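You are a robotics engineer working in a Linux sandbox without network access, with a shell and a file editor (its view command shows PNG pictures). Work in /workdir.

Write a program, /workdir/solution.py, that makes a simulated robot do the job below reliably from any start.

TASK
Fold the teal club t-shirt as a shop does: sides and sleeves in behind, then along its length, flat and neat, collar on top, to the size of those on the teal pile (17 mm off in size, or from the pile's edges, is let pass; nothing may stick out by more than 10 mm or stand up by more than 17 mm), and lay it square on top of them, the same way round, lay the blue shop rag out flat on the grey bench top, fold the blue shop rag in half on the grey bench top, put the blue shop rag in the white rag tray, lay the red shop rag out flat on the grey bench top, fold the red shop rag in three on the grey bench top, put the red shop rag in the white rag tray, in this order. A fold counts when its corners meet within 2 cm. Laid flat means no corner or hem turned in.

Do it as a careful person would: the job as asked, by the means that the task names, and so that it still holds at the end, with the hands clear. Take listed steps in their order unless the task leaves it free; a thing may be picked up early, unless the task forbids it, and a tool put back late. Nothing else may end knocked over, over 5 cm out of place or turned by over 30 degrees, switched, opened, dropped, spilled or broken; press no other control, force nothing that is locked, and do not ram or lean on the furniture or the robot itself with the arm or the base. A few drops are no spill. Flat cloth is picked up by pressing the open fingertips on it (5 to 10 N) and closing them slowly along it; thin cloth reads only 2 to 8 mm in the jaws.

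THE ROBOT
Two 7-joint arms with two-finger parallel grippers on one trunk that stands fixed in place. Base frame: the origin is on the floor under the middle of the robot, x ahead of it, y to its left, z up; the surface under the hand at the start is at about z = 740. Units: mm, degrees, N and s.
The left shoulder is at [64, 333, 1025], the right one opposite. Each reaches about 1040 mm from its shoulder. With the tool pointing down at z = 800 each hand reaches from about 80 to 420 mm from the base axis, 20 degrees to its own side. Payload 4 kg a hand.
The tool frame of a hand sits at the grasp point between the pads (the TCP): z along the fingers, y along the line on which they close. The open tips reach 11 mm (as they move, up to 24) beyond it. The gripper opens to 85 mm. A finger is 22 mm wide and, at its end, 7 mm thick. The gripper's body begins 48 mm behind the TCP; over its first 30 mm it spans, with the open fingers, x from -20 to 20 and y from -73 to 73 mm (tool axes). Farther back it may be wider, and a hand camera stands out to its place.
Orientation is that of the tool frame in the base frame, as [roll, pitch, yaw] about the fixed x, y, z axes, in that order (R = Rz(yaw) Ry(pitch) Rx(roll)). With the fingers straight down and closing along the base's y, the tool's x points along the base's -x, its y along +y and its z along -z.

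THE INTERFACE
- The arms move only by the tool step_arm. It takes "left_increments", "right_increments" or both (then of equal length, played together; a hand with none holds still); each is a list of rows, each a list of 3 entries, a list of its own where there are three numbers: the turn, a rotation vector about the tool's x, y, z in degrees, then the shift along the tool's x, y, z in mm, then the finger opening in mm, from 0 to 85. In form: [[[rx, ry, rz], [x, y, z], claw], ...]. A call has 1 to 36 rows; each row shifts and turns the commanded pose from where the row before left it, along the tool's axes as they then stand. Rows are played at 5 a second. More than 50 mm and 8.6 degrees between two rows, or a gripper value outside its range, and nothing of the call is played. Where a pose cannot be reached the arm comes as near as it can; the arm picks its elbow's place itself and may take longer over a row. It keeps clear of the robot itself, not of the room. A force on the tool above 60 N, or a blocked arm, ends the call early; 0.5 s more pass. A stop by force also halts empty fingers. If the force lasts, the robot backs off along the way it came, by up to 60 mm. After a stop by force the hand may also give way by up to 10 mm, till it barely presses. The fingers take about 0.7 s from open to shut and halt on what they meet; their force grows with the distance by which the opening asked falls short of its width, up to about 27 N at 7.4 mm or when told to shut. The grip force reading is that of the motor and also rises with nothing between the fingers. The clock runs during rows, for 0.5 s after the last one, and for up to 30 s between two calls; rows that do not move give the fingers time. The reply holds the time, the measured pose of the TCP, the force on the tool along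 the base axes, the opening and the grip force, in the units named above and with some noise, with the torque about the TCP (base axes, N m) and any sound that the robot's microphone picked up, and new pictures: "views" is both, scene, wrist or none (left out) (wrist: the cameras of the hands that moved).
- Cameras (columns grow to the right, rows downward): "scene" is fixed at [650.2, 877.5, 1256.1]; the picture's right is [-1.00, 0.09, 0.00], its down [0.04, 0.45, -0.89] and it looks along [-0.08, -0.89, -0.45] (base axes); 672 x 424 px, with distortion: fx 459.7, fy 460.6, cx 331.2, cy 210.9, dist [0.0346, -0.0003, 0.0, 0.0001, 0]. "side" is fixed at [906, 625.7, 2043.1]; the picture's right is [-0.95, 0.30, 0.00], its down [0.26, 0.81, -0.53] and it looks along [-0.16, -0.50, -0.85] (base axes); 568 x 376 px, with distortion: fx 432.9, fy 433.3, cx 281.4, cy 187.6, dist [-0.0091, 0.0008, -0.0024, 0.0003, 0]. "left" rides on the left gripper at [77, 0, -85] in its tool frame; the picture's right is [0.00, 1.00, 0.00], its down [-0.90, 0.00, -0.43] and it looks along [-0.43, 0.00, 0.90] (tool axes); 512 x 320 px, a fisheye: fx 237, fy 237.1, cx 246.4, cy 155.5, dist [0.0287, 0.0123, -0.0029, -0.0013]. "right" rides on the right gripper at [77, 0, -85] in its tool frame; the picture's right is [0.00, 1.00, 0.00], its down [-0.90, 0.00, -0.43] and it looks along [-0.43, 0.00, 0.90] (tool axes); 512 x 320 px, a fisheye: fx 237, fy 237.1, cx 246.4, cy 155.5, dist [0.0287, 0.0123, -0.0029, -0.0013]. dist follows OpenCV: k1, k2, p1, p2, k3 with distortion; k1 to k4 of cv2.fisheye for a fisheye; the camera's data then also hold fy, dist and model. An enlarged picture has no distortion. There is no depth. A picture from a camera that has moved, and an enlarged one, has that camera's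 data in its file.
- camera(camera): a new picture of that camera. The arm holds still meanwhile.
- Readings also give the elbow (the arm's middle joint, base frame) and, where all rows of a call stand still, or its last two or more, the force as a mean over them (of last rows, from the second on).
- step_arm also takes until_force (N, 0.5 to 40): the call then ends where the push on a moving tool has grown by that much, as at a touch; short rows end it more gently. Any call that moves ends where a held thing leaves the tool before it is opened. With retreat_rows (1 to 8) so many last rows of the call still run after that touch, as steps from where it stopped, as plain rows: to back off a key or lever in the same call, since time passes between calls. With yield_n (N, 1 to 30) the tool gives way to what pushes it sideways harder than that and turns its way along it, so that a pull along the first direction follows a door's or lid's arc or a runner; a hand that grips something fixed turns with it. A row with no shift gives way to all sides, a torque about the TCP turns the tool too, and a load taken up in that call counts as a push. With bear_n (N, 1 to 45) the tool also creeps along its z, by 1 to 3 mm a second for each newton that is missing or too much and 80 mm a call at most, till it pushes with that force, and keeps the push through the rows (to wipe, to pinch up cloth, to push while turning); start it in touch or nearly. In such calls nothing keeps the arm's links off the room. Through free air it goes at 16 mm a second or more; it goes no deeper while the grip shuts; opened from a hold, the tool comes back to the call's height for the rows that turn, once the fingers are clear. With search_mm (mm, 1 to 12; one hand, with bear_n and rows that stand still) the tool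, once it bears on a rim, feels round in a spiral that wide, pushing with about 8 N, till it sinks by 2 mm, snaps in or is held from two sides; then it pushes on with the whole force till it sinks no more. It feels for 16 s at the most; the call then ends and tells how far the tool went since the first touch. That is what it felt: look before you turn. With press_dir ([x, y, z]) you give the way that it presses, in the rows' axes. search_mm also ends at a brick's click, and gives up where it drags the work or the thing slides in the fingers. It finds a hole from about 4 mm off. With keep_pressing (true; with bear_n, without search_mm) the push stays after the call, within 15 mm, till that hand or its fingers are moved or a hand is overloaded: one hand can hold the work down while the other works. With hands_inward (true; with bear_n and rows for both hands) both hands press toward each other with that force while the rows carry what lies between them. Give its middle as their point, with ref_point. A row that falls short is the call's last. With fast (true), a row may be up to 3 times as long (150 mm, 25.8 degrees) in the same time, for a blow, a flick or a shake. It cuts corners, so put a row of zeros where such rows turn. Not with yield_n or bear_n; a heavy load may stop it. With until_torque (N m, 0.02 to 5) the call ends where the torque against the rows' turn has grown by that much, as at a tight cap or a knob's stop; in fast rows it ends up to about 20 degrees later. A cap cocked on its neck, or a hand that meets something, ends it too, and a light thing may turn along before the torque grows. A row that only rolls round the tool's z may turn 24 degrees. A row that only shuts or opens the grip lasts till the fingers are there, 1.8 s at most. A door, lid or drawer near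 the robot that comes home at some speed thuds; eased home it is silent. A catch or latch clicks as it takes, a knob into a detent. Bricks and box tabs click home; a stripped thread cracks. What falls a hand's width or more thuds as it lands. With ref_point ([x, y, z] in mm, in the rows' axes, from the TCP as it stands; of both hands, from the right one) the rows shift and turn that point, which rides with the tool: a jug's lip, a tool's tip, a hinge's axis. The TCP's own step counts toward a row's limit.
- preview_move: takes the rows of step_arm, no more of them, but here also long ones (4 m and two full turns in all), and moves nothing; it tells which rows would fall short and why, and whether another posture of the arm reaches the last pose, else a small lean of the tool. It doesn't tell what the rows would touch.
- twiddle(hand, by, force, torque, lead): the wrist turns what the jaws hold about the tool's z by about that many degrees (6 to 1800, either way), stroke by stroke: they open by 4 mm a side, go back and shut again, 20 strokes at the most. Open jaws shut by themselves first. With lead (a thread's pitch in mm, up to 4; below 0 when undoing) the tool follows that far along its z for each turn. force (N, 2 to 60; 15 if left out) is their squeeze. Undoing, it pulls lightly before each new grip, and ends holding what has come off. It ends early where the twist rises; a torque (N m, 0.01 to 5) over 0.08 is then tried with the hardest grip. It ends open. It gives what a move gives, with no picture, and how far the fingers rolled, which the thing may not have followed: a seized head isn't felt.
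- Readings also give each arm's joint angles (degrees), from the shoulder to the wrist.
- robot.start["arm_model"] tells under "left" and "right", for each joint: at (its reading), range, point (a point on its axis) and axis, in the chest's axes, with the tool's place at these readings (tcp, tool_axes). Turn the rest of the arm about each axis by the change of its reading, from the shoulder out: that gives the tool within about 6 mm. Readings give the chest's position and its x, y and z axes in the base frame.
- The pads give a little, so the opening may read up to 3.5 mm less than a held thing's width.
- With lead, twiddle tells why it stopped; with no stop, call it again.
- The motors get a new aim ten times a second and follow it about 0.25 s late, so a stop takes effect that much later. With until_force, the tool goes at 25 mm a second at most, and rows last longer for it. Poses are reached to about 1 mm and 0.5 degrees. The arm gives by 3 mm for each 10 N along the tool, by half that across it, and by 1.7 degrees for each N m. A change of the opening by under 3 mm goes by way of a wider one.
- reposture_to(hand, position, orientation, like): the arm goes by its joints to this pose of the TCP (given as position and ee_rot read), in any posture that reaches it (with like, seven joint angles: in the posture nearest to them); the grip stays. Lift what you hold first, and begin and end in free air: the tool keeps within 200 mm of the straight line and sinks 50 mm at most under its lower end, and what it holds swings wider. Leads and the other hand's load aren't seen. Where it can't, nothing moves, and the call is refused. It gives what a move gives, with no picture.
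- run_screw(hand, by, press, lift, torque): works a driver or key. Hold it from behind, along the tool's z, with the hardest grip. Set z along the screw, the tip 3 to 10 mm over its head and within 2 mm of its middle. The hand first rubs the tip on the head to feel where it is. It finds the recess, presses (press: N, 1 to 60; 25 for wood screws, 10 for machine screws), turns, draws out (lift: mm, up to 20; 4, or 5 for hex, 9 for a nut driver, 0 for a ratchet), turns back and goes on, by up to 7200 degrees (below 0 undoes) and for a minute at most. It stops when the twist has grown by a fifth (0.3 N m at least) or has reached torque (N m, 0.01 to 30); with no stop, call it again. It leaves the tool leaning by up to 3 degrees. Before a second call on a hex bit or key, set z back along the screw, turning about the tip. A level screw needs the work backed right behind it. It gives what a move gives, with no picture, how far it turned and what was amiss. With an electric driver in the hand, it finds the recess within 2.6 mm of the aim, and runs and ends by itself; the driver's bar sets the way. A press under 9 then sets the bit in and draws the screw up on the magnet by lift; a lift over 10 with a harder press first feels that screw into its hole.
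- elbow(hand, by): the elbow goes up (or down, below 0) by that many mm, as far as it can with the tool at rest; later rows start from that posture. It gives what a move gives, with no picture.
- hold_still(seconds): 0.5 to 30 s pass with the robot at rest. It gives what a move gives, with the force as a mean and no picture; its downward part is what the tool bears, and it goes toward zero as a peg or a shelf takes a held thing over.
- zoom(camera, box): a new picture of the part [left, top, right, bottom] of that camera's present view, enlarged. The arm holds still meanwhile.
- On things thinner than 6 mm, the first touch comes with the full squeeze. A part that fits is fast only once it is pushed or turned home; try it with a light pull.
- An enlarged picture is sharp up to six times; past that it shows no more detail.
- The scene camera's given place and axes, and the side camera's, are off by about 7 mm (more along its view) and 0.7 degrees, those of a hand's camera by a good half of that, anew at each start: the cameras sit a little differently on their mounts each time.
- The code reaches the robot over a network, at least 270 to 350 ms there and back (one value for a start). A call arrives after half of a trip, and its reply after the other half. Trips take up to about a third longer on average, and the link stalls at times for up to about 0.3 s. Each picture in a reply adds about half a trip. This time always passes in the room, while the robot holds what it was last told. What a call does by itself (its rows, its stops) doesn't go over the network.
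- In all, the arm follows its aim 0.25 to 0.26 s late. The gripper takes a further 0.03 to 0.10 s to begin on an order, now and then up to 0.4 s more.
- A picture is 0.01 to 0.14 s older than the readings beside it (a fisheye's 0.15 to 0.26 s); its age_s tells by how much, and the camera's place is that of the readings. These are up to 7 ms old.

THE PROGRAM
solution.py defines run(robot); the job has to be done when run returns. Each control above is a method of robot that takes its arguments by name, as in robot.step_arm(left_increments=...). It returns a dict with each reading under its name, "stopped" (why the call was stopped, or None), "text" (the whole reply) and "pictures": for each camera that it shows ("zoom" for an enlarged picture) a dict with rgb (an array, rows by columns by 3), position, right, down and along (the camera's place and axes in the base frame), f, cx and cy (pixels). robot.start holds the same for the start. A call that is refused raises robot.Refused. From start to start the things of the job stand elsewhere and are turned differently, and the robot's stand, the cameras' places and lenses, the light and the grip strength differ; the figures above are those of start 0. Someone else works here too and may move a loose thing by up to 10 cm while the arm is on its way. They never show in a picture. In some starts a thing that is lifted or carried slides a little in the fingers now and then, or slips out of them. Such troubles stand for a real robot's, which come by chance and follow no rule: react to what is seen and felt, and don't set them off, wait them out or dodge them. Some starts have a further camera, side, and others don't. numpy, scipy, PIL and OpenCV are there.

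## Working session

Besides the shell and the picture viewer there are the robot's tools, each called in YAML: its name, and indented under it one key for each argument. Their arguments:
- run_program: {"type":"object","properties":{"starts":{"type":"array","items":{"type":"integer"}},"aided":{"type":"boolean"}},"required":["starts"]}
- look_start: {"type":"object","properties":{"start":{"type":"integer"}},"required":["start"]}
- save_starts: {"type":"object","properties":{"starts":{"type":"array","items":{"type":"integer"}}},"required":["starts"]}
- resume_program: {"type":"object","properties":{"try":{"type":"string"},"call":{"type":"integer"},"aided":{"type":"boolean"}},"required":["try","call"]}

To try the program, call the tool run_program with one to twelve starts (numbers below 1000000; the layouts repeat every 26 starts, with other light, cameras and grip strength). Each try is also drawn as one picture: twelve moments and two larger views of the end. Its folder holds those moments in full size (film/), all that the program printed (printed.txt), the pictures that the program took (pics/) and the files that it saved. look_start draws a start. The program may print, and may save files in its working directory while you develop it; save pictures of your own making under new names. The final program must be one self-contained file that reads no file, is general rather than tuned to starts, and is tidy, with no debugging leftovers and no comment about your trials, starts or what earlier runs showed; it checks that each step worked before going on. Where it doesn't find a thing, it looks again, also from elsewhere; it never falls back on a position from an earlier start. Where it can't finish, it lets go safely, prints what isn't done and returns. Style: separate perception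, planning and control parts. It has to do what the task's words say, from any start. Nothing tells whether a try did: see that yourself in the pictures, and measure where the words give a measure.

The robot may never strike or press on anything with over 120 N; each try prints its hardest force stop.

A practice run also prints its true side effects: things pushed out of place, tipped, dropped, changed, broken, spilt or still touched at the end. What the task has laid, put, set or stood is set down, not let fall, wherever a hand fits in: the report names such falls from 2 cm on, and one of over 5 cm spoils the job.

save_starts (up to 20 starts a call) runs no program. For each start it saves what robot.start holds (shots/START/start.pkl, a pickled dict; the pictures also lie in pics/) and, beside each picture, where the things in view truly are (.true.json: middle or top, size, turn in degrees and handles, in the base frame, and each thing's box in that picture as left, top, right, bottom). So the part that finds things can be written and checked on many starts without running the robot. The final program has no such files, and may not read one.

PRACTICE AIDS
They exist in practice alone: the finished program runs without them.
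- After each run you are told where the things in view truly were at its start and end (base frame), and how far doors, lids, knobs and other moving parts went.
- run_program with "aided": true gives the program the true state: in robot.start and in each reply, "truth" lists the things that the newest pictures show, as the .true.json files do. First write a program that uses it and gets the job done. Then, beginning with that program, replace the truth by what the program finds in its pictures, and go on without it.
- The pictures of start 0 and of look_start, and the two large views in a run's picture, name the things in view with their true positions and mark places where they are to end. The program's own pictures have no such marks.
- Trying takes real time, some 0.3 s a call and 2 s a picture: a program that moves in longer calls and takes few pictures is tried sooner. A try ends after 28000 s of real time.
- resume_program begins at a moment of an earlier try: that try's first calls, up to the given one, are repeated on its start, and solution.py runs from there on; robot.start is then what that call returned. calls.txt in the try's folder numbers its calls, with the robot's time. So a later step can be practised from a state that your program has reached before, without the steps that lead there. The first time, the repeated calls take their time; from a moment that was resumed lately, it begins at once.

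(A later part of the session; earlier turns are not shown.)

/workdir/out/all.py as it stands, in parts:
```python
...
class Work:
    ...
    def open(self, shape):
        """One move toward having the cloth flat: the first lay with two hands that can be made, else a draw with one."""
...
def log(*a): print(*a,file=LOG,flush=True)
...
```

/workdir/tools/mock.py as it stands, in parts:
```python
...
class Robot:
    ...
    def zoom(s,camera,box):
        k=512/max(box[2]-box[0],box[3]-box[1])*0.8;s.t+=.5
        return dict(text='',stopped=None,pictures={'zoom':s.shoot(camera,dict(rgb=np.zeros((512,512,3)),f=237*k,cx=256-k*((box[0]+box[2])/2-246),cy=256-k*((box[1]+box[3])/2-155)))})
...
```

```bash
cd /workdir; cat src/i_eyes.py src/e_see.py
```

```text
class Eyes:
    """Takes the hands' cameras to where they are needed and keeps the room up to date."""

    WHOLE = Grid((170, -760), (1010, 860), 3.0)
    SEARCH = [Box(centre, (1, 0), (380, 520)).outline()
              for centre in itertools.product((430, 760), (0, 400, -350))]

    def __init__(self, body):
        self.body, self.room = body, body.room
        self.mounts, self.colours, self.sample = {}, {}, None

    def view(self, hand, picture):
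        return View(picture, self.mounts[hand], self.colours[hand])

    def survey(self):
        """Looks over the bench, calibrates the cameras and finds everything."""
        body, room, shots = self.body, self.room, []
        for x, ys, height, turn in ((480, (460, -330), 540, 0), (620, (290, -290), 480, 80), (660, (200, -200), 270, -50)):
            yaws = {h: 180 - turn * SIDE[h] for h in HANDS}
            body.travel({h: body.arms[h].posed((x, y, BENCH + height), yaws[h], -10 * direction(yaws[h]), CAMERA_ON_TOOL)
                         for h, y in zip(HANDS, ys)}, dict.fromkeys(HANDS, 85))
            shots += [(h, body.picture(h)) for h in HANDS]
            room.right = bench_end(Sight(self.WHOLE, BENCH, [View(shots[1][1], bench_colour=bench_colour(View(shots[1][1])))]), -1) + 15
        self.mounts = calibrate(shots)
        self.colours = {h: bench_colour(View(picture)) for h, picture in shots[2:4]}
        views = [self.view(*shot) for shot in shots]
        self.sample = views[0]
        room.left = bench_end(Sight(self.WHOLE, BENCH, views[:1]), 1)
        room.right = bench_end(Sight(self.WHOLE, BENCH, views[1:2]), -1)
        self.note_pile(views[0])
        self.note_tray(views[1])
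        if not room.pile:
            self.search("pile", self.note_pile)
        if not room.tray:
            self.search("tray", self.note_tray)
        sight = Sight(self.WHOLE, BENCH + 3, views[:4])
        for cloth in CLOTHS:
            mask = self.patch(sight, cloth)
            if mask is not None:
                room.cloths[cloth] = Shape(sight, mask)

    def glance(self, outline):
        """A view of as much of an outline as can be seen at once, and the hand that has it."""
        for hand, pose in camera_poses(self.body.arms, self.sample, outline)[:6]:
            try:
                self.body.travel({hand: pose}, dict.fromkeys(HANDS, 85))
            except Trouble:
                continue
            return hand, self.view(hand, self.body.picture(hand))
        raise Trouble("no camera can be brought there")

    def closer(self, hand, view, outline, z):
        """An enlarged view of an outline."""
        spots = view.project(outline, z)
        size = np.array(view.rgb.shape[1::-1]) - 1
        box = [*np.clip(spots.min(0) - 10, 0, size - 40), *np.clip(spots.max(0) + 10, 40, size)]
        return self.view(hand, self.body.enlarged(hand, box))

    def search(self, name, note, first=()):
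        for outline in [*first, *self.SEARCH]:
            hand, view = self.glance(outline)
            if note(view):
                return hand, view
        raise Lost(f"the {name} is not to be found")

    def note_pile(self, view):
        known = self.room.pile
        found = find_pile(Sight(self.WHOLE, PILE_TOP, [view]), known.centre if known else None)
        if found and view.sees(found.outline(5), PILE_TOP).all() and np.abs(found.size - PILE_SIZE).max() < 22:
            self.room.pile = found
            return True
        return False

    def note_tray(self, view):
        wall = view.meet(view.rays((400.0, self.room.right), BENCH), TRAY_RIM)[1]
        found = find_tray(Sight(self.WHOLE, TRAY_RIM, [view]), wall)
        if found and view.sees(found.outline(), TRAY_RIM).sum() >= 3:
            self.room.tray = found
            return True
        return False

    def pile(self):
        hand, view = self.search("pile", self.note_pile, [self.room.pile.outline(50)] * 2)
        box = self.room.pile
        close = self.closer(hand, view, box.outline(20), PILE_TOP)
        self.room.pile = find_pile(Sight(Grid.around(box.outline(), 40, 1.0), PILE_TOP, [view, close])) or box
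        return self.room.pile

    def tray(self):
        self.search("tray", self.note_tray, [self.room.tray.outline(30)] * 2)
        return self.room.tray

    def patch(self, sight, cloth, with_pile=False):
        places = sight.grid.places()
        without = (places[..., 1] > self.room.left + 60) | (places[..., 1] < self.room.right - 30)
        if cloth == "teal" and not with_pile:
            without |= sight.taken_by(self.room.pile, PILE_TOP)
        found = sight.cloths(cloth, 4000, without)
        return found[0] if found else None

    def look(self, cloth, expected=None, z=BENCH + 3, with_pile=False):
        """The shape of a cloth, from as many views as it takes to see all of it."""
        if expected is None and cloth in self.room.cloths:
            expected = self.room.cloths[cloth].rim
        areas = list(self.SEARCH) if expected is None else [Box.around(expected, (1, 0)).outline(25), *self.SEARCH]
        views, outline = [], None
        for _ in range(len(areas) + 2):
            if outline is None and not areas:
                break
            hand, view = self.glance(areas.pop(0) if outline is None else outline)
            views.append(view)
            sight = Sight(self.WHOLE, z, views)
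            mask = self.patch(sight, cloth, with_pile)
            if mask is None:
                continue
            cut, points = sight.cut_off(mask), sight.grid.points(mask)
            if len(cut) and len(views) < 4:
                outline = Box.around(cut, (1, 0)).outline(70)
                continue
            views.append(self.closer(hand, view, points, z))
            sight = Sight(Grid.around(points, 70, 1.0), z, views)
            mask = self.patch(sight, cloth, with_pile)
            if mask is not None:
                self.room.cloths[cloth] = Shape(sight, mask)
                hook('look', cloth, self.room.cloths[cloth], views)
                return self.room.cloths[cloth]
        raise Lost(f"the {CLOTHS[cloth]} is not to be found")


# ======================================================================================
# Perception: things on the bench
# ======================================================================================

class Box:
    """A rectangle on the bench: its middle, the way its length points, its length and width."""

    def __init__(self, centre, axis, size):
        self.centre, self.axis, self.size = np.array(centre, float), unit(axis), np.array(size, float)

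    @classmethod
    def around(cls, points, hint):
        """The least rectangle round the points, with the axis that lies nearest to hint."""
        centre, size, angle = cv2.minAreaRect(np.asarray(points, np.float32))
        quarters = round(wrap(heading(hint) - angle) / 90)
        return cls(centre, direction(angle + 90 * quarters), size[::-1] if quarters % 2 else size)

    def at(self, along, across):
        return self.centre + along * self.axis + across * left_of(self.axis)

    def local(self, places):
        return (np.asarray(places) - self.centre) @ np.array([self.axis, left_of(self.axis)]).T

    def outline(self, margin=0.0):
        half = self.size / 2 + margin
        return np.array([self.at(*(half * signs)) for signs in ((1, 1), (1, -1), (-1, -1), (-1, 1))])

    def reaching(self, points):
        """This box with the end that its axis points to moved out to the farthest of these points."""
        more = self.local(points)[:, 0].max() - self.size[0] / 2
        return Box(self.at(more / 2, 0), self.axis, self.size + (more, 0))

    def overhang(self, points):
        """How far points reach beyond the ends and beyond the sides."""
        return np.abs(self.local(points)).max(0) - self.size / 2

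    def distance(self, places):
        return np.linalg.norm(np.maximum(np.abs(self.local(places)) - self.size / 2, 0), axis=-1)


class Sight:
    """Pictures merged into one top view of colours, measured against the bench's colour."""

    def __init__(self, grid, z, views):
        self.grid, self.z = grid, z
        self.colours = np.zeros(grid.shape + (3,), np.float32)
        self.merit = np.zeros(grid.shape)
        self.slant = np.zeros(grid.shape + (2,))
        for view in views:
            self.add(view)

    def add(self, view):
        image, seen = view.top(self.grid, self.z)
        colours = log_colours(image, 1.0 / self.grid.cell + 0.2) - (0, *view.bench_colour)
        bare = seen & (np.abs(colours[..., 1:]) < 0.05).all(-1)
        colours[..., 0] -= np.median(colours[..., 0][bare]) if bare.any() else 4.7
        height = view.place[2] - self.z
        slant = (view.place[:2] - self.grid.places()) / height
        merit = seen * view.focal[0] / height / (1 + (slant ** 2).sum(-1))
        better = merit > self.merit
        self.colours[better], self.merit[better], self.slant[better] = colours[better], merit[better], slant[better]

    def taken_by(self, box, top):
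        """Where the pictures show a box of this height."""
        places = self.grid.places()
        return (box.distance(places) < 14) | (box.distance(places + self.slant * (top - self.z)) < 6)

    def tint(self, name):
        bright, red, blue = np.moveaxis(self.colours, -1, 0)
        return (self.merit > 0) & {
            "teal": (red < -0.22) & (blue < -0.6 * red) & (blue > -0.2),
            "blue": (blue > 0.2) & (red < 0) & (blue > -0.9 * red),
            "red": (red > 0.42) & (blue > -0.2) & (blue < 0.04),
            "pink": (red > 0.13) & (red < 0.65) & (blue > 0.035) & (blue < 0.2),
            "bench": (np.abs(red) < 0.045) & (np.abs(blue) < 0.1)}[name]

    def cloths(self, colour, least, without=False):
        """The patches of this colour, with their prints, of at least so many square mm; largest first."""
        mask = self.tint(colour)
        if colour == "teal":
            near = ndimage.distance_transform_edt(~mask) * self.grid.cell < 22
            printed = self.tint("pink") | ((self.colours[..., 0] > 0.4) & ndimage.binary_erosion(
                near, iterations=round(22 / self.grid.cell)))
            mask |= near & printed
        mask = ndimage.binary_opening(ndimage.binary_closing(mask) & ~np.asarray(without))
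        labels, count = ndimage.label(mask)
        found = [ndimage.binary_fill_holes(labels == 1 + i) for i, size in enumerate(np.bincount(labels.ravel())[1:])
                 if size * self.grid.cell ** 2 > least / 2]
        return sorted((m for m in found if self.area(m) > least), key=self.area, reverse=True)

    def area(self, mask):
        return mask.sum() * self.grid.cell ** 2

    def cut_off(self, mask):
        """The places at which a patch runs out of what was seen."""
        unseen = ndimage.binary_dilation(self.merit == 0, iterations=3, border_value=1)
        return self.grid.points(mask & unseen)


def bench_colour(view):
    image, seen = view.top(Grid((250, -400), (750, 400), 4.0), BENCH)
    tints = log_colours(image)[seen][:, 1:]
    usual = np.median(tints, axis=0)
    return np.median(tints[(np.abs(tints - usual) < 0.08).all(-1)], axis=0)


def bench_end(sight, side):
    """The first edge, going out to one side, that runs straight along the whole bench."""
    grid = sight.grid
    places = grid.places()
    things = sight.tint("teal") | sight.tint("blue") | sight.tint("red") | (sight.merit == 0)
    band = (places[..., 0] > 220) & ~ndimage.binary_dilation(things, iterations=6)
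    steps = ndimage.gaussian_filter(sight.colours, (2, 1, 0), (0, 1, 0)) * (1, 4, 4)
    columns = np.flatnonzero((band.sum(0) * grid.cell > 150) & (side * places[0, :, 1] > 400))[::-side]
    strength = np.array([length(np.median(steps[band[:, c], c], axis=0)) for c in columns])
    first = np.flatnonzero(strength > 0.35 * strength.max())[0]
    return places[0, columns[first + strength[first:first + 3].argmax()], 1]


def find_pile(sight, near=None):
    """The top shirt of the pile, its axis pointing to the collar; None if it isn't in view."""
    pink = sight.tint("pink")
    best, found = 0.0, None
    for mask in sight.cloths("teal", 20000):
        points, flower = sight.grid.points(mask), sight.grid.points(mask & pink)
        if sight.area(mask & pink) < 1200:
            continue
        box = Box.around(points, points.mean(0) - flower.mean(0))
        filled = sight.area(mask) / box.size.prod()
        if filled > best and (near is None or length(box.centre - near) < 160):
            best, found = filled, box
    return found


def find_tray(sight, wall):
    """The tray's rim, in a top view at the rim's height; wall is where that view leaves the bench."""
    grid = sight.grid
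    bright, red, _ = np.moveaxis(sight.colours, -1, 0)
    places = grid.places()
    known = (sight.merit > 0) & (places[..., 0] > 200) & (places[..., 1] > wall)
    covered = ndimage.binary_dilation(sight.tint("red") | sight.tint("blue") | sight.tint("teal"), iterations=3)
    known &= ~covered
    white = known * (np.clip(red / 0.08, 0, 1) + np.clip(bright / 0.3, 0, 1) - 0.9).astype(np.float32)
    slopes = [known * ndimage.gaussian_filter(bright, 1.5 / grid.cell, order) / grid.cell for order in ((1, 0), (0, 1))]
    stamp = Grid((-210, -210), (210, 210), grid.cell)
    tries = []
    for angle in range(0, 180, 4):
        shape = stamp.fill(Box((0, 0), direction(angle), TRAY_SIZE).outline()).astype(np.float32)
        score = cv2.filter2D(white, -1, shape / shape.sum(), borderType=cv2.BORDER_CONSTANT)
        tries.append((score.max(), *grid.place(np.unravel_index(score.argmax(), score.shape)), angle))
    score, *rough = max(tries)
    if score < 0.1 * max(1 - covered[grid.fill(Box(rough[:2], direction(rough[2]), TRAY_SIZE).outline())].mean(), 0.4):
        return None

    def edge(guess):
        box = Box(guess[:2], direction(guess[2]), TRAY_SIZE)
        corners, total = box.outline(), 0.0
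        for a, b in zip(corners, np.roll(corners, 1, 0)):
            along, out = np.linspace(a, b, 40), unit((a + b) / 2 - box.centre)
            total += np.clip(out[0] * grid.read(slopes[0], along) + out[1] * grid.read(slopes[1], along),
                             -0.02, 0.05).mean()
        return total

    for steps in ((4, 4, 1.5), (1, 1, 0.4)):
        rough = max((rough + np.multiply(k, steps) for k in itertools.product(range(-3, 4), repeat=3)), key=edge)
    return Box(rough[:2], direction(rough[2]), TRAY_SIZE)
```

```bash
cd /workdir; python3 - <<'E'
import cv2,numpy as np,glob
fs=['runs/043_start1/pics/%s_zoom.png'%n for n in('019','034','045')]+sorted(glob.glob('runs/043_start1/pics/*zoom.png'))[10:11]
ims=[cv2.imread(f) for f in fs];print([i.shape for i in ims])
ims=[cv2.resize(i,(int(i.shape[1]*640/i.shape[0]),640),interpolation=cv2.INTER_CUBIC) for i in ims]
cv2.imwrite('out/c.png',np.hstack(ims[:3]))
E
```

```text
[(512, 512, 3), (512, 512, 3), (512, 512, 3), (512, 512, 3)]
```

View /workdir/out/c.png

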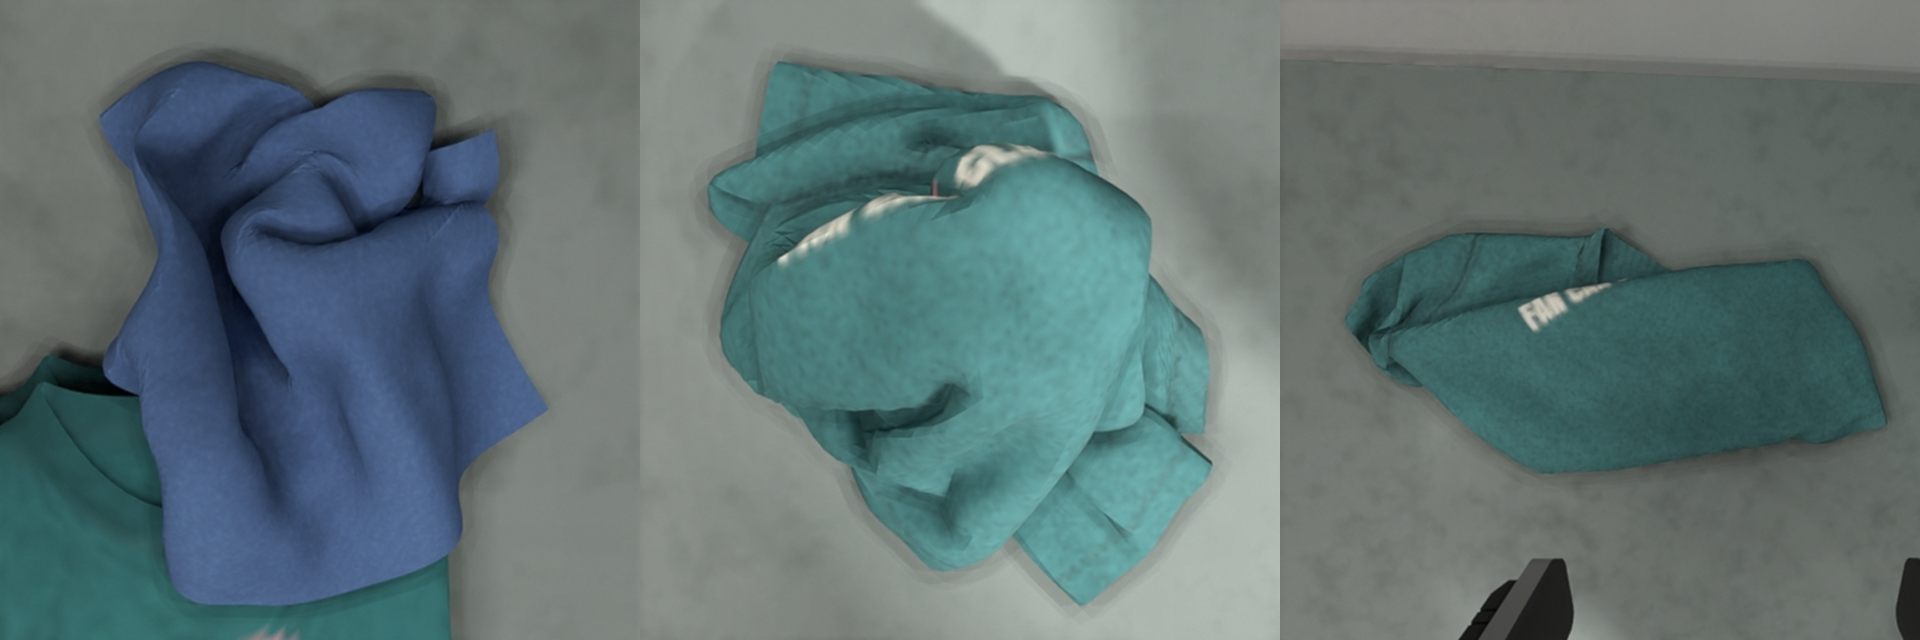

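```bash
cd /workdir; cat > tools/t_mesh.py <<'E'
import glob,re,numpy as np,itertools,ast
rows=[]
for f in glob.glob('runs/0[2-4]*/log.txt'):
    for l in open(f):
        m=re.match(r'LOOK \d+ (blue|red) .*?(\[\[.*?\]\]).*open ([\d.]+)',l)
        if not m or float(m[3])<0.9: continue
        C=np.array(ast.literal_eval(m[2]))
        for k in range(4):
            P=np.roll(C,-k,0);a,b,c,d=P[:,:2]
            if abs(np.linalg.norm(b-c)-272)<3 and abs(np.linalg.norm(c-d)-272)<3 and abs(np.linalg.norm(b-d)-385)<4:
                ideal=b+d-c;u=(c-d)/272;v=(c-b)/272;e=a-ideal
                if np.linalg.norm(e)>6: rows.append((round(e@u),round(e@v),int(P[0,2]-740)))
rows=[(max(a,b),min(a,b),z) for a,b,z in rows]
print(sorted(r for r in rows if r[2]<=4))
print(sorted(r for r in rows if r[2]>4))
E
python3 tools/t_mesh.py
```

```text
[(-5, -5, 1), (-1, -8, 1), (3, -7, 1), (5, -7, 1), (5, -5, 1), (5, 4, 1), (5, 5, 1), (6, 1, 1), (6, 1, 1), (6, 2, 1), (7, -4, 1), (7, 0, 1), (7, 6, 2), (7, 6, 3), (8, -5, 1), (8, -5, 1), (8, -5, 1), (8, -5, 1), (8, -5, 1), (8, -5, 1), (8, -5, 1), (8, -5, 1), (8, -5, 1), (8, -5, 1), (8, -5, 1), (8, -5, 1), (8, -5, 1), (8, -5, 1), (8, -5, 1), (8, -5, 1), (8, -5, 1), (8, 2, 1), (8, 3, 1), (9, 6, 1), (13, 1, 3), (15, 1, 1), (15, 14, 1), (16, 13, 1), (16, 14, 1), (16, 15, 1), (17, 14, 1), (18, 14, 1), (18, 15, 1), (19, 3, 1), (19, 16, 1), (20, 1, 4), (20, 17, 1), (20, 19, 1), (34, 10, 1)]
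[(5, -5, 8), (5, 4, 11), (6, -4, 6), (6, -1, 7), (6, -1, 14), (6, 0, 9), (7, -2, 14), (7, 1, 11), (7, 2, 10), (7, 2, 17), (7, 5, 11), (8, 1, 5), (8, 5, 15), (8, 7, 17), (9, 3, 13), (10, 1, 16), (10, 5, 11), (11, 4, 11), (12, 8, 14), (13, 0, 12), (13, 7, 11), (14, 3, 9), (16, 13, 19), (17, 1, 5), (17, 6, 49), (17, 14, 16), (18, 15, 18), (18, 17, 15), (19, 11, 28), (19, 15, 15), (20, 5, 12), (20, 15, 29), (21, 13, 16), (21, 15, 15), (26, 13, 15)]
```

```bash
cd /workdir; cat exp/e22.py; cat exp/spec.txt; for r in 027 028 029 030 031 032 033 034 035 036 037 038 039 040 041 042; do d=$(ls -d runs/${r}*); echo "== $d $(grep -c '^LOOK' $d/log.txt)"; grep '^VAR' $d/log.txt | cut -c5-110 | uniq | tr '\n' ';' | cut -c1-600; echo; done
```

```text
def worst(J,W,shape,box,order):
    t=D['R'].truth[NAMES[W.cloth]];P=np.array(t['own_corners'],float);C=box.local(P[:,:2])[order]
    if W.layers==2: return np.array([length(C[0]-C[2]),length(C[1]-C[3])])
    sg=-np.sign(C[:2,0].mean());E=np.c_[sg*C[:,0]+box.size[0]/2,box.size[1]/2-np.abs(C[:,1])];E[2:,0]=box.size[0]-E[2:,0];return np.linalg.norm(E,axis=1)
def main(J,start):
    k=int(open('/workdir/exp/count').read());open('/workdir/exp/count','w').write(str(k+1))
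    S=eval(open('/workdir/exp/spec.txt').read().split('\n')[k]);R=D['R'];print(S);log('SPEC',S)
    survey(J,'s8');n=S.pop('n',2);reps=S.pop('reps',3);W=RagWork(J,'blue',n);film=S.pop('film',0);snap=S.pop('snap',0);tray=S.pop('tray',0);V['snap']=S.pop('fsnap',0)
    if n==2: V.update(rwipe=16,rrise=4)
    V.update(S)
    shape=J.eyes.look('blue',np.array([[370,0],[660,0],[660,280],[370,280.]]));P0=np.array(R.truth[NAMES['blue']]['own_corners'],float);b0=shape.box((1,0))
    log('VAR F%d'%n);shape,box=W.fold(shape);L0=Box(b0.centre,box.axis,b0.size).local(P0[:,:2]);order=np.lexsort((L0[:,1]>0,L0[:,0]>0))
    print('fold',worst(J,W,shape,box,order),box.size,R.t)
    for i in range(reps):
        V.update(film=film>i,snap=snap>i);log('VAR T%d.%d'%(n,i))
        try: shape,box=W.put_away(shape,box,None if tray and i==reps-1 else Box(np.array([520.,120]),left_of(rotated(box.axis,15*(-1)**i)),TRAY_SIZE))
        except Trouble as e: print('TROUBLE',e);log('TROUBLE',e);J.fingers.put_down();return
        w=worst(J,W,shape,box,order);print('T',i,w,box.size,'h',R.truth[NAMES['blue']]['top_z']-740,R.t)
        if w.max()>30: return
dict(n=2,cin=9,cw=44,cd=34,cslide=0,dip=0,cunroll=False,cforth=20,copen=20,crise=2,snap=1)
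dict(n=3,how='ends',cw=44,cd=34,cslide=0,dip=0,cunroll=False,cforth=20,copen=20,crise=2,snap=1,film=1)
dict(n=2,hints=((-1,0),),cin=9,cw=44,cd=34,cslide=0,dip=0,cunroll=False,cforth=20,copen=20,crise=2,snap=1)
dict(n=3,hints=((-1,0),),how='near',cs=108,cw=40,cd=28,cslide=1,dip=5,cunroll=False,cforth=14,copen=22,crise=3,clean=25,snap=1,zb=-5)
dict(n=3,hints=((-1,0),),how='ends',cw=44,cd=34,cslide=1,dip=4.5,cunroll=False,cforth=20,copen=20,crise=2,snap=1)
dict(n=2,hints=((-1,0),),how='near',cs=115,cw=44,cd=34,cslide=1,dip=0,stack=2.6,cunroll=False,cforth=18,copen=20,crise=4,clean=25,snap=1,tlow=7,drag3=20)
dict(n=3,hints=((-1,0),),how='ends',cw=44,cd=34,cslide=1,dip=4.5,cunroll=False,cforth=20,copen=20,crise=2,cdrag=50,coff=-6)
dict(n=2,hints=((-1,0),),how='ends',cw=44,cd=34,cslide=1,dip=3.2,cunroll=False,cforth=20,copen=20,crise=2,cdrag=120,coff=-44,snap=1)
dict(n=3,hints=((-1,0),),how='near',cin=25,cw=44,cd=34,cslide=1,dip=4.5,cunroll=False,cforth=22,copen=20,crise=1,drag3=15,reps=2,snap=1)
dict(n=2,hints=((-1,0),),how='near',cin=30,cw=44,cd=34,cslide=1,dip=3.2,cunroll=False,cforth=22,copen=20,crise=1,drag3=20,reps=3)
dict(n=3,hints=((-1,0),),how='far',cin=27,cw=44,cd=34,cslide=1,dip=4.5,cunroll=False,cforth=22,copen=20,crise=1,drag3=15,reps=2,snap=1)
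dict(n=3,hints=((-1,0),),zf=8,rwipe=16,rrise=4,zb=-16,fsnap=2,how='far',cin=27,cw=44,cd=34,cslide=1,dip=4.5,cunroll=False,cforth=22,copen=20,crise=1,drag3=15,reps=1,tray=1)
dict(n=2,hints=((-1,0),),how='far',cin=26,cw=44,cd=34,cslide=1,dip=3.2,cunroll=False,cforth=26,copen=14,crise=0,drag3=15,reps=2,tray=1,tlow=3)
dict(n=3,hints=((1,0),),zf=8,rwipe=10,rrise=4,zb=-20,flean=15,how='far',cin=24,cw=44,cd=34,cslide=1,dip=4.5,cunroll=False,cforth=22,copen=20,crise=1,drag3=5,reps=1,fsnap=2)
dict(n=2,hints=((-1,0),),how='near',cin=12,cw=46,cd=36,cslide=1,dip=3.2,cunroll=False,cforth=24,copen=18,crise=1,drag3=20,reps=3,tray=1)
dict(n=3,hints=((-1,0),),zf=6,rwipe=16,rrise=3,zb=-12,how='far',cin=11,cw=46,cd=36,cslide=1,dip=4.5,cunroll=False,cforth=24,copen=18,crise=1,drag3=12,reps=3,tray=1)
== runs/027_start8 2
F2;T2.0;

== runs/028_start8 3
F3;T3.0;

== runs/029_start8 2
F2;T2.0;

== runs/030_start8 3
F3;T3.0;

== runs/031_start8 3
F3;T3.0;

== runs/032_start8 3
F2;T2.0;

== runs/033_start8 5
F3;T3.0;T3.1;T3.2;

== runs/034_start8 5
F2;T2.0;T2.1;T2.2;

== runs/035_start8 3
F3;T3.0;

== runs/036_start8 4
F2;T2.0;T2.1;

== runs/037_start8 4
F3;T3.0;T3.1;

== runs/038_start8 3
F3;T3.0;

== runs/039_start8 3
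F2;T2.0;

== runs/040_start8 3
F3;T3.0;

== runs/041_start8 3
F2;T2.0;

== runs/042_start8 4
F3;T3.0;T3.1;
```

```bash
cd /workdir; i=0; for r in 027 028 029 030 031 032 033 034 035 036 037 038 039 040 041 042; do d=$(ls -d runs/${r}*); echo "== $r $(grep '^SPEC' $d/log.txt | sed "s/'//g; s/hints: ((-1, 0),), //; s/SPEC//"| cut -c1-150)"; grep -v '^{' $d/printed.txt | cut -c1-100 | tr '\n' ';'; grep '^PINCHED\|^LAID' $d/log.txt | cut -c1,8- | tr '\n' ' '; echo; done; grep -n "how" old/src042/l_rags.py | cut -c1-220
```

```text
== 027  {n: 2, cin: 9, cw: 44, cd: 34, cslide: 0, dip: 0, cunroll: False, cforth: 20, copen: 20, crise: 2, snap: 1}
fold [5.4 5. ] [138.1 276.6] 236.6;TROUBLE the hands cannot put the blue rag in the tray;P 2.4 2.2 L4 2.2 
== 028  {n: 3, how: ends, cw: 44, cd: 34, cslide: 0, dip: 0, cunroll: False, cforth: 20, copen: 20, crise: 2, snap: 1, film: 1}
fold [3.5 7.5 9.1 5.9] [ 99.4 277.8] 214.6;T 0 [29.5 24.1 27.9 46.5] [140.3 270.5] h 20.0 247.8;P 2.4 2.4 L4 2.4 P 9.1 2.2 L6 3.8 
== 029  {n: 2, cin: 9, cw: 44, cd: 34, cslide: 0, dip: 0, cunroll: False, cforth: 20, copen: 20, crise: 2, snap: 1}
fold [2.8 3.2] [136.9 276.4] 217.5;TROUBLE the fingers are empty;P 2.4 2.4 L4 2.4 P 7.1 6.6 
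== 030  {n: 3, how: near, cs: 108, cw: 40, cd: 28, cslide: 1, dip: 5, cunroll: False, cforth: 14, copen: 22, crise: 3, clean: 25, snap: 1, zb: -5}
fold [ 5.1  6.3 10.7  5.1] [103.  277.5] 220.8;T 0 [ 10.9   8.4 108.3  26. ] [ 85.5 275.6] h 29.0 254.3;P 2.4 6.8 L4 2.1 P 6.4 7.3 L8 2.4 
== 031  {n: 3, how: ends, cw: 44, cd: 34, cslide: 1, dip: 4.5, cunroll: False, cforth: 20, copen: 20, crise: 2, snap: 1}
fold [ 8.1 12.9  7.2  4.5] [ 86.1 277.6] 216.9;T 0 [37.3 29.7 21.  32.3] [100.1 277.7] h 31.0 238.6;P 2.4 6.8 L4 2.1 P 3.6 3.9 L6 3.7 
== 032  {n: 2, how: near, cs: 115, cw: 44, cd: 34, cslide: 1, dip: 0, stack: 2.6, cunroll: False, cforth: 18, copen: 20, crise: 4, clean: 25, snap: 1, tlow: 
fold [2.2 4.1] [137.  276.2] 223.9;T 0 [40.4 22. ] [121.2 278.5] h 22.0 253.2;P 2.4 2.4 L4 2.4 P 13.5 13.0 L.5 13.0 
== 033  {n: 3, how: ends, cw: 44, cd: 34, cslide: 1, dip: 4.5, cunroll: False, cforth: 20, copen: 20, crise: 2, cdrag: 50, coff: -6}
fold [ 7.9 10.2 10.5  3.5] [ 88.3 281.7] 218.4;T 0 [ 3.6 13.1 13.8  2.9] [113.4 280.1] h 20.0 239.0;T 1 [ 5.4 17.2 15.7  7.2] [122.8 278.5] h 23.0 260.2;T 2 [ 9.2 31.2  7.4 11.9] [148.7 269. ] h 25.0 284.5;P 2.4 7.2 L4 2.1 P 8.9 4.3 L7 3.5 P 3.3 4.4 L3 3.2 P 8.0 3.0 L6 3.0 
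== 034  {n: 2, how: ends, cw: 44, cd: 34, cslide: 1, dip: 3.2, cunroll: False, cforth: 20, copen: 20, crise: 2, cdrag: 120, coff: -44, snap: 1}
fold [8.1 2.2] [135.8 276.6] 222.4;T 0 [10.3 10. ] [137.3 266.4] h 20.0 247.9;T 1 [16.3 16.1] [137.  265.8] h 21.0 272.7;T 2 [20.6 21.1] [138.3 268.8] h 22.0 297.4;P 8.0 2.4 L6 2.4 P 3.3 2.7 L7 2.7 P 3.9 3.0 L9 3.0 P 4.6 3.7 L6 3.7 
== 035  {n: 3, how: near, cin: 25, cw: 44, cd: 34, cslide: 1, dip: 4.5, cunroll: False, cforth: 22, copen: 20, crise: 1, drag3: 15, reps: 2, snap: 1}
fold [ 5.7 20.  21.7 19.6] [ 86.6 288.3] 212.3;T 0 [ 25.9  51.9  86.5 119.3] [115.8 296.2] h 30.0 237.0;P 2.3 2.4 L3 2.4 P 3.8 3.5 L2 2.4 
== 036  {n: 2, how: near, cin: 30, cw: 44, cd: 34, cslide: 1, dip: 3.2, cunroll: False, cforth: 22, copen: 20, crise: 1, drag3: 20, reps: 3}
fold [3.6 3.6] [136.8 276.1] 219.3;T 0 [27.3  5.4] [134.2 273.6] h 19.0 246.2;T 1 [35.5 18.7] [136.5 274.7] h 20.0 271.6;P 2.4 2.4 L4 2.4 P 2.4 3.3 L4 3.0 P 2.9 2.7 L9 2.7 
== 037  {n: 3, how: far, cin: 27, cw: 44, cd: 34, cslide: 1, dip: 4.5, cunroll: False, cforth: 22, copen: 20, crise: 1, drag3: 15, reps: 2, snap: 1}
fold [ 7.7 11.6  8.   5.4] [ 85.7 280.3] 216.2;T 0 [16.5  1.3  7.8  2.5] [103.7 275.1] h 23.0 241.3;T 1 [10.7  4.   3.9  3.2] [104.1 277.7] h 22.0 264.8;P 2.4 6.6 L4 2.3 P 6.4 2.9 L8 2.9 P 3.8 3.0 L8 3.0 
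== 038  {n: 3, zf: 8, rwipe: 16, rrise: 4, zb: -16, fsnap: 2, how: far, cin: 27, cw: 44, cd: 34, cslide: 1, dip: 4.5, cunroll: False, cforth: 22, copen: 20, 
fold [11.5 13.1  8.5  6.3] [ 92.9 281.2] 218.9;T 0 [20.  24.9 92.8 86.1] [156.7 270.6] h 31.0 255.2;P 2.4 6.8 L4 2.2 P 2.4 7.4 L4 2.7 
== 039  {n: 2, how: far, cin: 26, cw: 44, cd: 34, cslide: 1, dip: 3.2, cunroll: False, cforth: 26, copen: 14, crise: 0, drag3: 15, reps: 2, tray: 1, tlow: 3}
fold [4.1 4.5] [137.  276.4] 220.6;T 0 [70.2  9.9] [146.1 255.3] h 32.0 246.2;P 2.3 2.4 L3 2.4 P 2.9 6.1 L6 5.8 
== 040  {n: 3, hints: ((1, 0),), zf: 8, rwipe: 10, rrise: 4, zb: -20, flean: 15, how: far, cin: 24, cw: 44, cd: 34, cslide: 1, dip: 4.5, cunroll: False, cfor
fold [10.1 20.9 19.7 52.5] [ 98.3 282.3] 231.2;T 0 [12.3 17.5 20.  60.5] [ 99.1 275.5] h 27.0 254.9;P 2.5 2.6 L5 2.6 P 4.1 3.7 L2 2.9 
== 041  {n: 2, how: near, cin: 12, cw: 46, cd: 36, cslide: 1, dip: 3.2, cunroll: False, cforth: 24, copen: 18, crise: 1, drag3: 20, reps: 3, tray: 1}
fold [4.1 4.5] [136.6 276.3] 218.0;T 0 [35.  32.7] [134.7 289.6] h 26.0 244.7;P 2.7 2.4 L6 2.4 P 2.5 2.7 L5 2.6 
== 042  {n: 3, zf: 6, rwipe: 16, rrise: 3, zb: -12, how: far, cin: 11, cw: 46, cd: 36, cslide: 1, dip: 4.5, cunroll: False, cforth: 24, copen: 18, crise: 1, 
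fold [ 9.2 16.3 18.4 20.5] [ 88.2 286.9] 211.9;T 0 [17.3 13.7 16.2 25.3] [ 90.5 283.5] h 23.0 241.0;T 1 [16.9 13.8 21.9 35.6] [ 94.4 282.7] h 24.0 265.0;P 2.3 2.4 L3 2.4 P 3.3 3.4 L3 3.3 P 2.8 7.8 L8 2.4 
3:def showing_hems(shape):
29:    """The flaw, place and direction of each corner of a rag that shows at about its full size, else nothing."""
41:    """Whether the rag shows at its full size, with four sharp corners."""
84:        for a, b, out in [] if stuck else showing_hems(shape)[:2]:
150:        how, sign = V['how'], -1 if V['how'] == 'far' else 1
157:                if how == 'ends':
```

```bash
cd /workdir; cat src/b_kin.py | sed -n 1,75p; cat tools/b.sh tools/ex.sh tools/snaps.py; grep -n "stack" old/src042/*.py | cut -c1-200; grep -n "def tip_grip" -A16 src/*.py | cut -c1-170; grep -n "class Shape" -A75 src/*.py | cut -d- -f3- | cut -c1-170
```

```text
# ======================================================================================
# Kinematics
# ======================================================================================
# A pose is [x, y, z, yaw, lean_x, lean_y]: the TCP's place, the turn about the fingers
# (not wrapped, so that it also tells which way round the wrist goes) and the angle by
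# which the fingers lean away from straight down, as a vector along the bench.

FINGERS_DOWN = np.diag([-1.0, 1.0, -1.0])
CAMERA_ON_TOOL = np.array([77.0, 0.0, -85.0])
CAMERA_AXES = np.array([[0.0, 1.0, 0.0], [-0.902, 0.0, -0.432], [-0.432, 0.0, 0.902]])
HAND_BALLS = np.array([(0, 0, -240), (0, 0, -170), (0, 0, -110), (0, 0, -65), CAMERA_ON_TOOL,
                       (0, 45, -55), (0, -45, -55), (0, 0, -15), (0, 0, 22)], float)
BALL_RADII = np.array([52, 52, 52, 65, 55, 50, 50, 55, 50, 48, 48, 42, 28, 22, 22, 26, 18], float)
ROW_TURN = 7.9


def turn_matrix(axis, radians):
    x, y, z = axis
    c, s = math.cos(radians), math.sin(radians)
    k = 1 - c
    return np.array([[c + x * x * k, x * y * k - z * s, x * z * k + y * s],
                     [y * x * k + z * s, c + y * y * k, y * z * k - x * s],
                     [z * x * k - y * s, z * y * k + x * s, c + z * z * k]])


def lean_matrix(lean):
    size = math.hypot(lean[0], lean[1])
    if size < 1e-6:
        return np.eye(3)
    return turn_matrix((lean[1] / size, -lean[0] / size, 0.0), math.radians(size))


def tool_axes(pose):
    return lean_matrix(pose[4:6]) @ turn_matrix((0, 0, 1), math.radians(pose[3])) @ FINGERS_DOWN


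def tool_at(place, yaw, lean=(0.0, 0.0), point=(0.0, 0.0, 0.0)):
    """The pose that puts a point of the tool at a place."""
    pose = np.array([*place, yaw, *lean], float)
    pose[:3] -= tool_axes(pose) @ point
    return pose


def shifted(pose, xy=(0.0, 0.0), up=0.0):
    return pose + (*xy, up, 0.0, 0.0, 0.0)


def turn_vector(matrix):
    axis = 0.5 * np.array([matrix[2, 1] - matrix[1, 2], matrix[0, 2] - matrix[2, 0],
                           matrix[1, 0] - matrix[0, 1]])
    sine = length(axis)
    return axis if sine < 1e-9 else axis * math.atan2(sine, (np.trace(matrix) - 1) / 2) / sine


def fingertips(opening=0.0):
    """The point between the fingertips; they swing on arcs, so it depends on the opening."""
    return np.array([0.0, 0.0, 24.0 - 57.0 + math.sqrt(57.0 ** 2 - (opening / 2 - 5.0) ** 2)])


class Arm:
    """The joints of one arm."""

    def __init__(self, model, chest):
        self.at = np.array(model["at"], float)
        self.low, self.high = np.array(model["range"], float).T
        self.points = np.array(model["point"], float) + chest
        self.axes = np.array([unit(a) for a in model["axis"]])
        self.tcp = np.array(model["tcp"], float) + chest
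        self.tool = Rotation.from_matrix(np.array(model["tool_axes"], float).T).as_matrix()
        self.shoulder = np.array([*self.points[0, :2], self.points[1, 2]])
        self.upper = length(self.points[3] - self.shoulder)
        self.fore = length(self.points[5] - self.points[3])
        self.hand = length(self.tcp - self.points[5])
        self.roll_sense = np.sign(self.axes[6] @ self.tool[:, 2])
#!/bin/bash
cd /workdir; cat src/[a-y]_*.py src/dev_starts.py src/z_dev.py exp/$1.py > solution.py
#!/bin/bash
cd /workdir; A=""; for r in "$@"; do grep -h "PINCHED\|LAID\|AGAIN" runs/${r}_*/log.txt | tr '\n' ' '; echo; s=$(ls -d runs/${r}_* | sed 's/.*start//'); for f in runs/${r}_*/s*.pkl; do n=$(basename $f .pkl | tr -d s | sed 's/^0//'); [ $n -gt 1 ] && A="$A $r:$s:$n"; done; done
python3 tools/t_rc.py 1.5 $A; rm -f out/d.png; python3 tools/snaps.py "$@" 2>/dev/null
python3 - <<'F'
import cv2,numpy as np
I=[i for i in(cv2.imread('out/c.png'),cv2.imread('out/d.png')) if i is not None];W=max(a.shape[1] for a in I)
cv2.imwrite('out/c.png',np.vstack([np.pad(x,((0,2),(0,W-x.shape[1]),(0,0))) for x in I]))
F
import cv2,glob,sys,numpy as np
def sheet(fs,k,w):
    ims=[cv2.imread(f) for f in fs];ims=[cv2.resize(i,(w,int(w*i.shape[0]/i.shape[1]))) for i in ims];H=max(i.shape[0] for i in ims)
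    ims=[np.pad(np.clip(i*1.4,0,255).astype(np.uint8),((0,H-i.shape[0]),(0,0),(0,0))) for i in ims]
    while len(ims)%k: ims.append(ims[0]*0)
    return np.vstack([np.hstack(ims[i:i+k]) for i in range(0,len(ims),k)])
R=[]
for pat,k,w in(('f*.jpg',5,360),('w*.jpg',9,200)):
    fs=[f for r in sys.argv[1:] for f in sorted(glob.glob(f'runs/{r}_*/'+pat))]
    if fs: R.append(sheet(fs,k,w))
cv2.imwrite('out/d.png',np.vstack(R))
old/src042/b_kin.py:101:            jacobian = np.vstack([swing.T / 1000, 0.3 * axes.T])
old/src042/b_kin.py:177:        return np.vstack([upper, fore, tcp + HAND_BALLS @ tool.T])
old/src042/d_cam.py:21:        return self.corner - self.cell * np.stack(np.indices(self.shape), -1)
old/src042/d_cam.py:116:    return np.stack([(red + green + blue) / 3, red - green, blue - green], -1)
old/src042/f_fit.py:88:        self.rim = np.stack([np.interp(np.arange(0, way[-1], 2.0), way, rim[:, i]) for i in range(2)], -1)
old/src042/f_fit.py:178:                "initial_simplex": np.vstack([guess, guess + steps]), "xatol": 0.4, "fatol": 1e-3}))
old/src042/g_plan.py:82:    def __init__(self, spot, outward, opening, spare, play=30, slide=0.0, floor=BENCH, dip=0.0, least=1.85, stack=0.0):
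old/src042/g_plan.py:83:        self.stack = stack
old/src042/g_plan.py:93:        return min(math.degrees(math.atan2(self.stack, opening + 7)), 11.0)
old/src042/g_plan.py:216:    tips += [np.column_stack([stop.places, stop.heights]) for stop in stops]
old/src042/l_rags.py:159:                    grips = [Grip.across(shape.edge(box.at(V['coff'], 0) + out * box.size[1] / 2, out, 25), out, V['cw'], V['cd'], play=10, dip=V['dip'], slide=V['cslide'], st
old/src042/l_rags.py:164:                    grips = [Grip.across(shape.edge(box.at(along, side * box.size[1] / 2), out, 25), out, V['cw'], V['cd'], play=10, dip=V['dip'], slide=V['cslide'], stack=V['
old/src042/l_rags.py:172:                                         dip=V['dip'], slide=V['cslide'], stack=V['stack']) for side in (1, -1)]
old/src042/z_dev.py:6: arc=((0.15, 0.42, 0), (0.5, 0.8, 0), (0.78, 0.66, 0.5), (0.94, 0.33, 1), (1.0, 0.0, 1)),moves=14,hints=((1,0),(-1,0),(0,1),(0,-1)),rin=13,rw=42,rlean=30,rdrag=35,rlow=8,zb=-10,z
old/src042/z_dev.py:26:    return np.ascontiguousarray((np.clip(np.exp(np.stack([g+c[...,2],g,g+c[...,1]],-1))-3,0,255)*(s.merit>0)[...,None]).astype(np.uint8))
old/src042/z_dev.py:66:        P=np.array([(*h.grip.edge,740) for h in holds]+[(*stops[-1].places[h.index],740) for h in holds]);D['focus']=np.vstack([P+(50,0,0),P-(50,0,0),P+(0,0,140)])
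src/k_job.py:23:def tip_grip(shape, tip, opening=44, **options):
src/k_job.py-24-    return Grip.across(tip, shape.outward(tip), opening, opening - 9, play=45, **options)
src/k_job.py-25-
src/k_job.py-26-
src/k_job.py-27-def top_grips(room, spot):
src/k_job.py-28-    """Grips that take the top layer of a cloth, away from its edges."""
src/k_job.py-29-    return [Grip(spot, direction(angle), 46, 23, play=45, floor=room.floor_at(spot)) for angle in (0, 90)]
src/k_job.py-30-
src/k_job.py-31-
src/k_job.py-32-def is_free(shape, lie, point):
src/k_job.py-33-    """Whether a point of the pattern's outline shows where it should, clear of the other layer."""
src/k_job.py-34-    return lie.clearance(point) > 12 and abs(shape.inside(lie.at(point))) < 28
src/k_job.py-35-
src/k_job.py-36-
src/k_job.py-37-def as_planned(place, outward, reach):
src/k_job.py-38-    """Stands in for Shape.edge where a move is only thought through."""
src/k_job.py-39-    return place
src/f_fit.py:73:class Shape:
    """A cloth's outline as seen from above."""

    def __init__(self, sight, mask):
        self.sight, self.grid, self.mask = sight, sight.grid, mask
        self.points = self.grid.points(mask)
        self.centre = self.points.mean(0)
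        self.area = sight.area(mask)
        self.printed = sight.area(mask & sight.tint("pink")) > 150
        depth = ndimage.distance_transform_edt(mask) - ndimage.distance_transform_edt(~mask)
        self.depth = (depth - 0.5 * np.sign(depth)) * self.grid.cell
        self.middle = self.grid.place(np.unravel_index(depth.argmax(), depth.shape))
        cells = max(cv2.findContours(mask.astype(np.uint8), cv2.RETR_EXTERNAL, cv2.CHAIN_APPROX_NONE)[0], key=len)
        rim = self.grid.place(cells[:, 0, ::-1])
        way = np.concatenate([[0], np.cumsum(np.linalg.norm(np.diff(rim, axis=0), axis=1))])
        self.rim = np.stack([np.interp(np.arange(0, way[-1], 2.0), way, rim[:, i]) for i in range(2)], -1)

    def inside(self, places):
        """How far places lie within the outline."""
        return self.grid.read(self.depth, np.reshape(places, (-1, 2))).reshape(np.shape(places)[:-1])

    def outward(self, place, radius=30.0):
        near = self.points[np.linalg.norm(self.points - place, axis=1) < radius]
        return unit(place - near.mean(0)) if len(near) else unit(place - self.centre)

    def tip(self, place, outward, radius):
        """The point near a place that stands out farthest in a direction."""
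        gaps = np.linalg.norm(self.rim - place, axis=1)
        near = self.rim[gaps <= max(radius, gaps.min())]
        return near[(near @ outward).argmax()]

    def edge(self, place, outward, reach):
        """Where the outline crosses a line through a place."""
        line = place + np.arange(reach, -reach, -1.0)[:, None] * outward
        within = np.flatnonzero(self.inside(line) > 0)
        return line[within[0]] if len(within) else self.tip(place, outward, 0)

    def bluntness(self, tip):
        """How much cloth lies round a tip, against what lies round a square corner."""
        return np.count_nonzero(np.linalg.norm(self.points - tip, axis=1) < 26) * self.grid.cell ** 2 / (math.pi * 26 ** 2 / 4)

    def side(self, index, sense):
        """The line that the outline follows from one of its points on, how far it strays from it, and how far it runs."""
        ahead = self.rim[(index + sense * np.arange(5, 150)) % len(self.rim)]
        middle = ahead[:22].mean(0)
        way = np.linalg.svd(ahead[:22] - middle)[2][0]
        way *= np.sign(way @ (ahead[21] - ahead[0]))
        count = 12
        while count < len(ahead) - 1 and np.abs((ahead[:count] - ahead[0]) @ left_of(unit(ahead[count] - ahead[0]))).max() < 6:
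            count += 1
        return middle, way, np.abs((ahead[:22] - middle) @ left_of(way)).max(), length(ahead[count - 5] - self.rim[index])

    def corners(self):
        """The outline's square corners."""
        before, after = np.roll(self.rim, 20, 0), np.roll(self.rim, -20, 0)
        middles = (before + after) / 2
        height = np.linalg.norm(self.rim - middles, axis=1) * (self.inside(middles) > 0)
        found = []
        for i in np.flatnonzero((height == ndimage.maximum_filter1d(height, 31, mode="wrap")) & (height > 16)):
            points, ways, strays, runs = zip(self.side(i, 1), self.side(i, -1))
            askew = abs(abs(wrap(heading(ways[0]) - heading(ways[1]))) - 90)
            if askew < 22:
                meeting = points[0] + ways[0] * np.linalg.solve(np.array(ways).T, points[1] - points[0])[0]
                missing = max(-self.inside(meeting) - 3, 0)
                if missing < 9 and max(strays) < 5:
                    tip = self.tip(meeting, -unit(ways[0] + ways[1]), 15)
                    found.append(Corner(tip, ways, runs, askew + 2 * missing + 3 * max(strays)))
        return found

    def box(self, hint):
        """The rectangle along which most of the outline runs, with the axis that lies nearest to hint."""
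        box = Box.around(self.rim, hint)
        for _ in range(2):
            shares, sides, slopes = np.linspace(-0.35, 0.35, 15), [], []
            for quarter in range(4):
                out = direction(heading(box.axis) + 90 * quarter)
```

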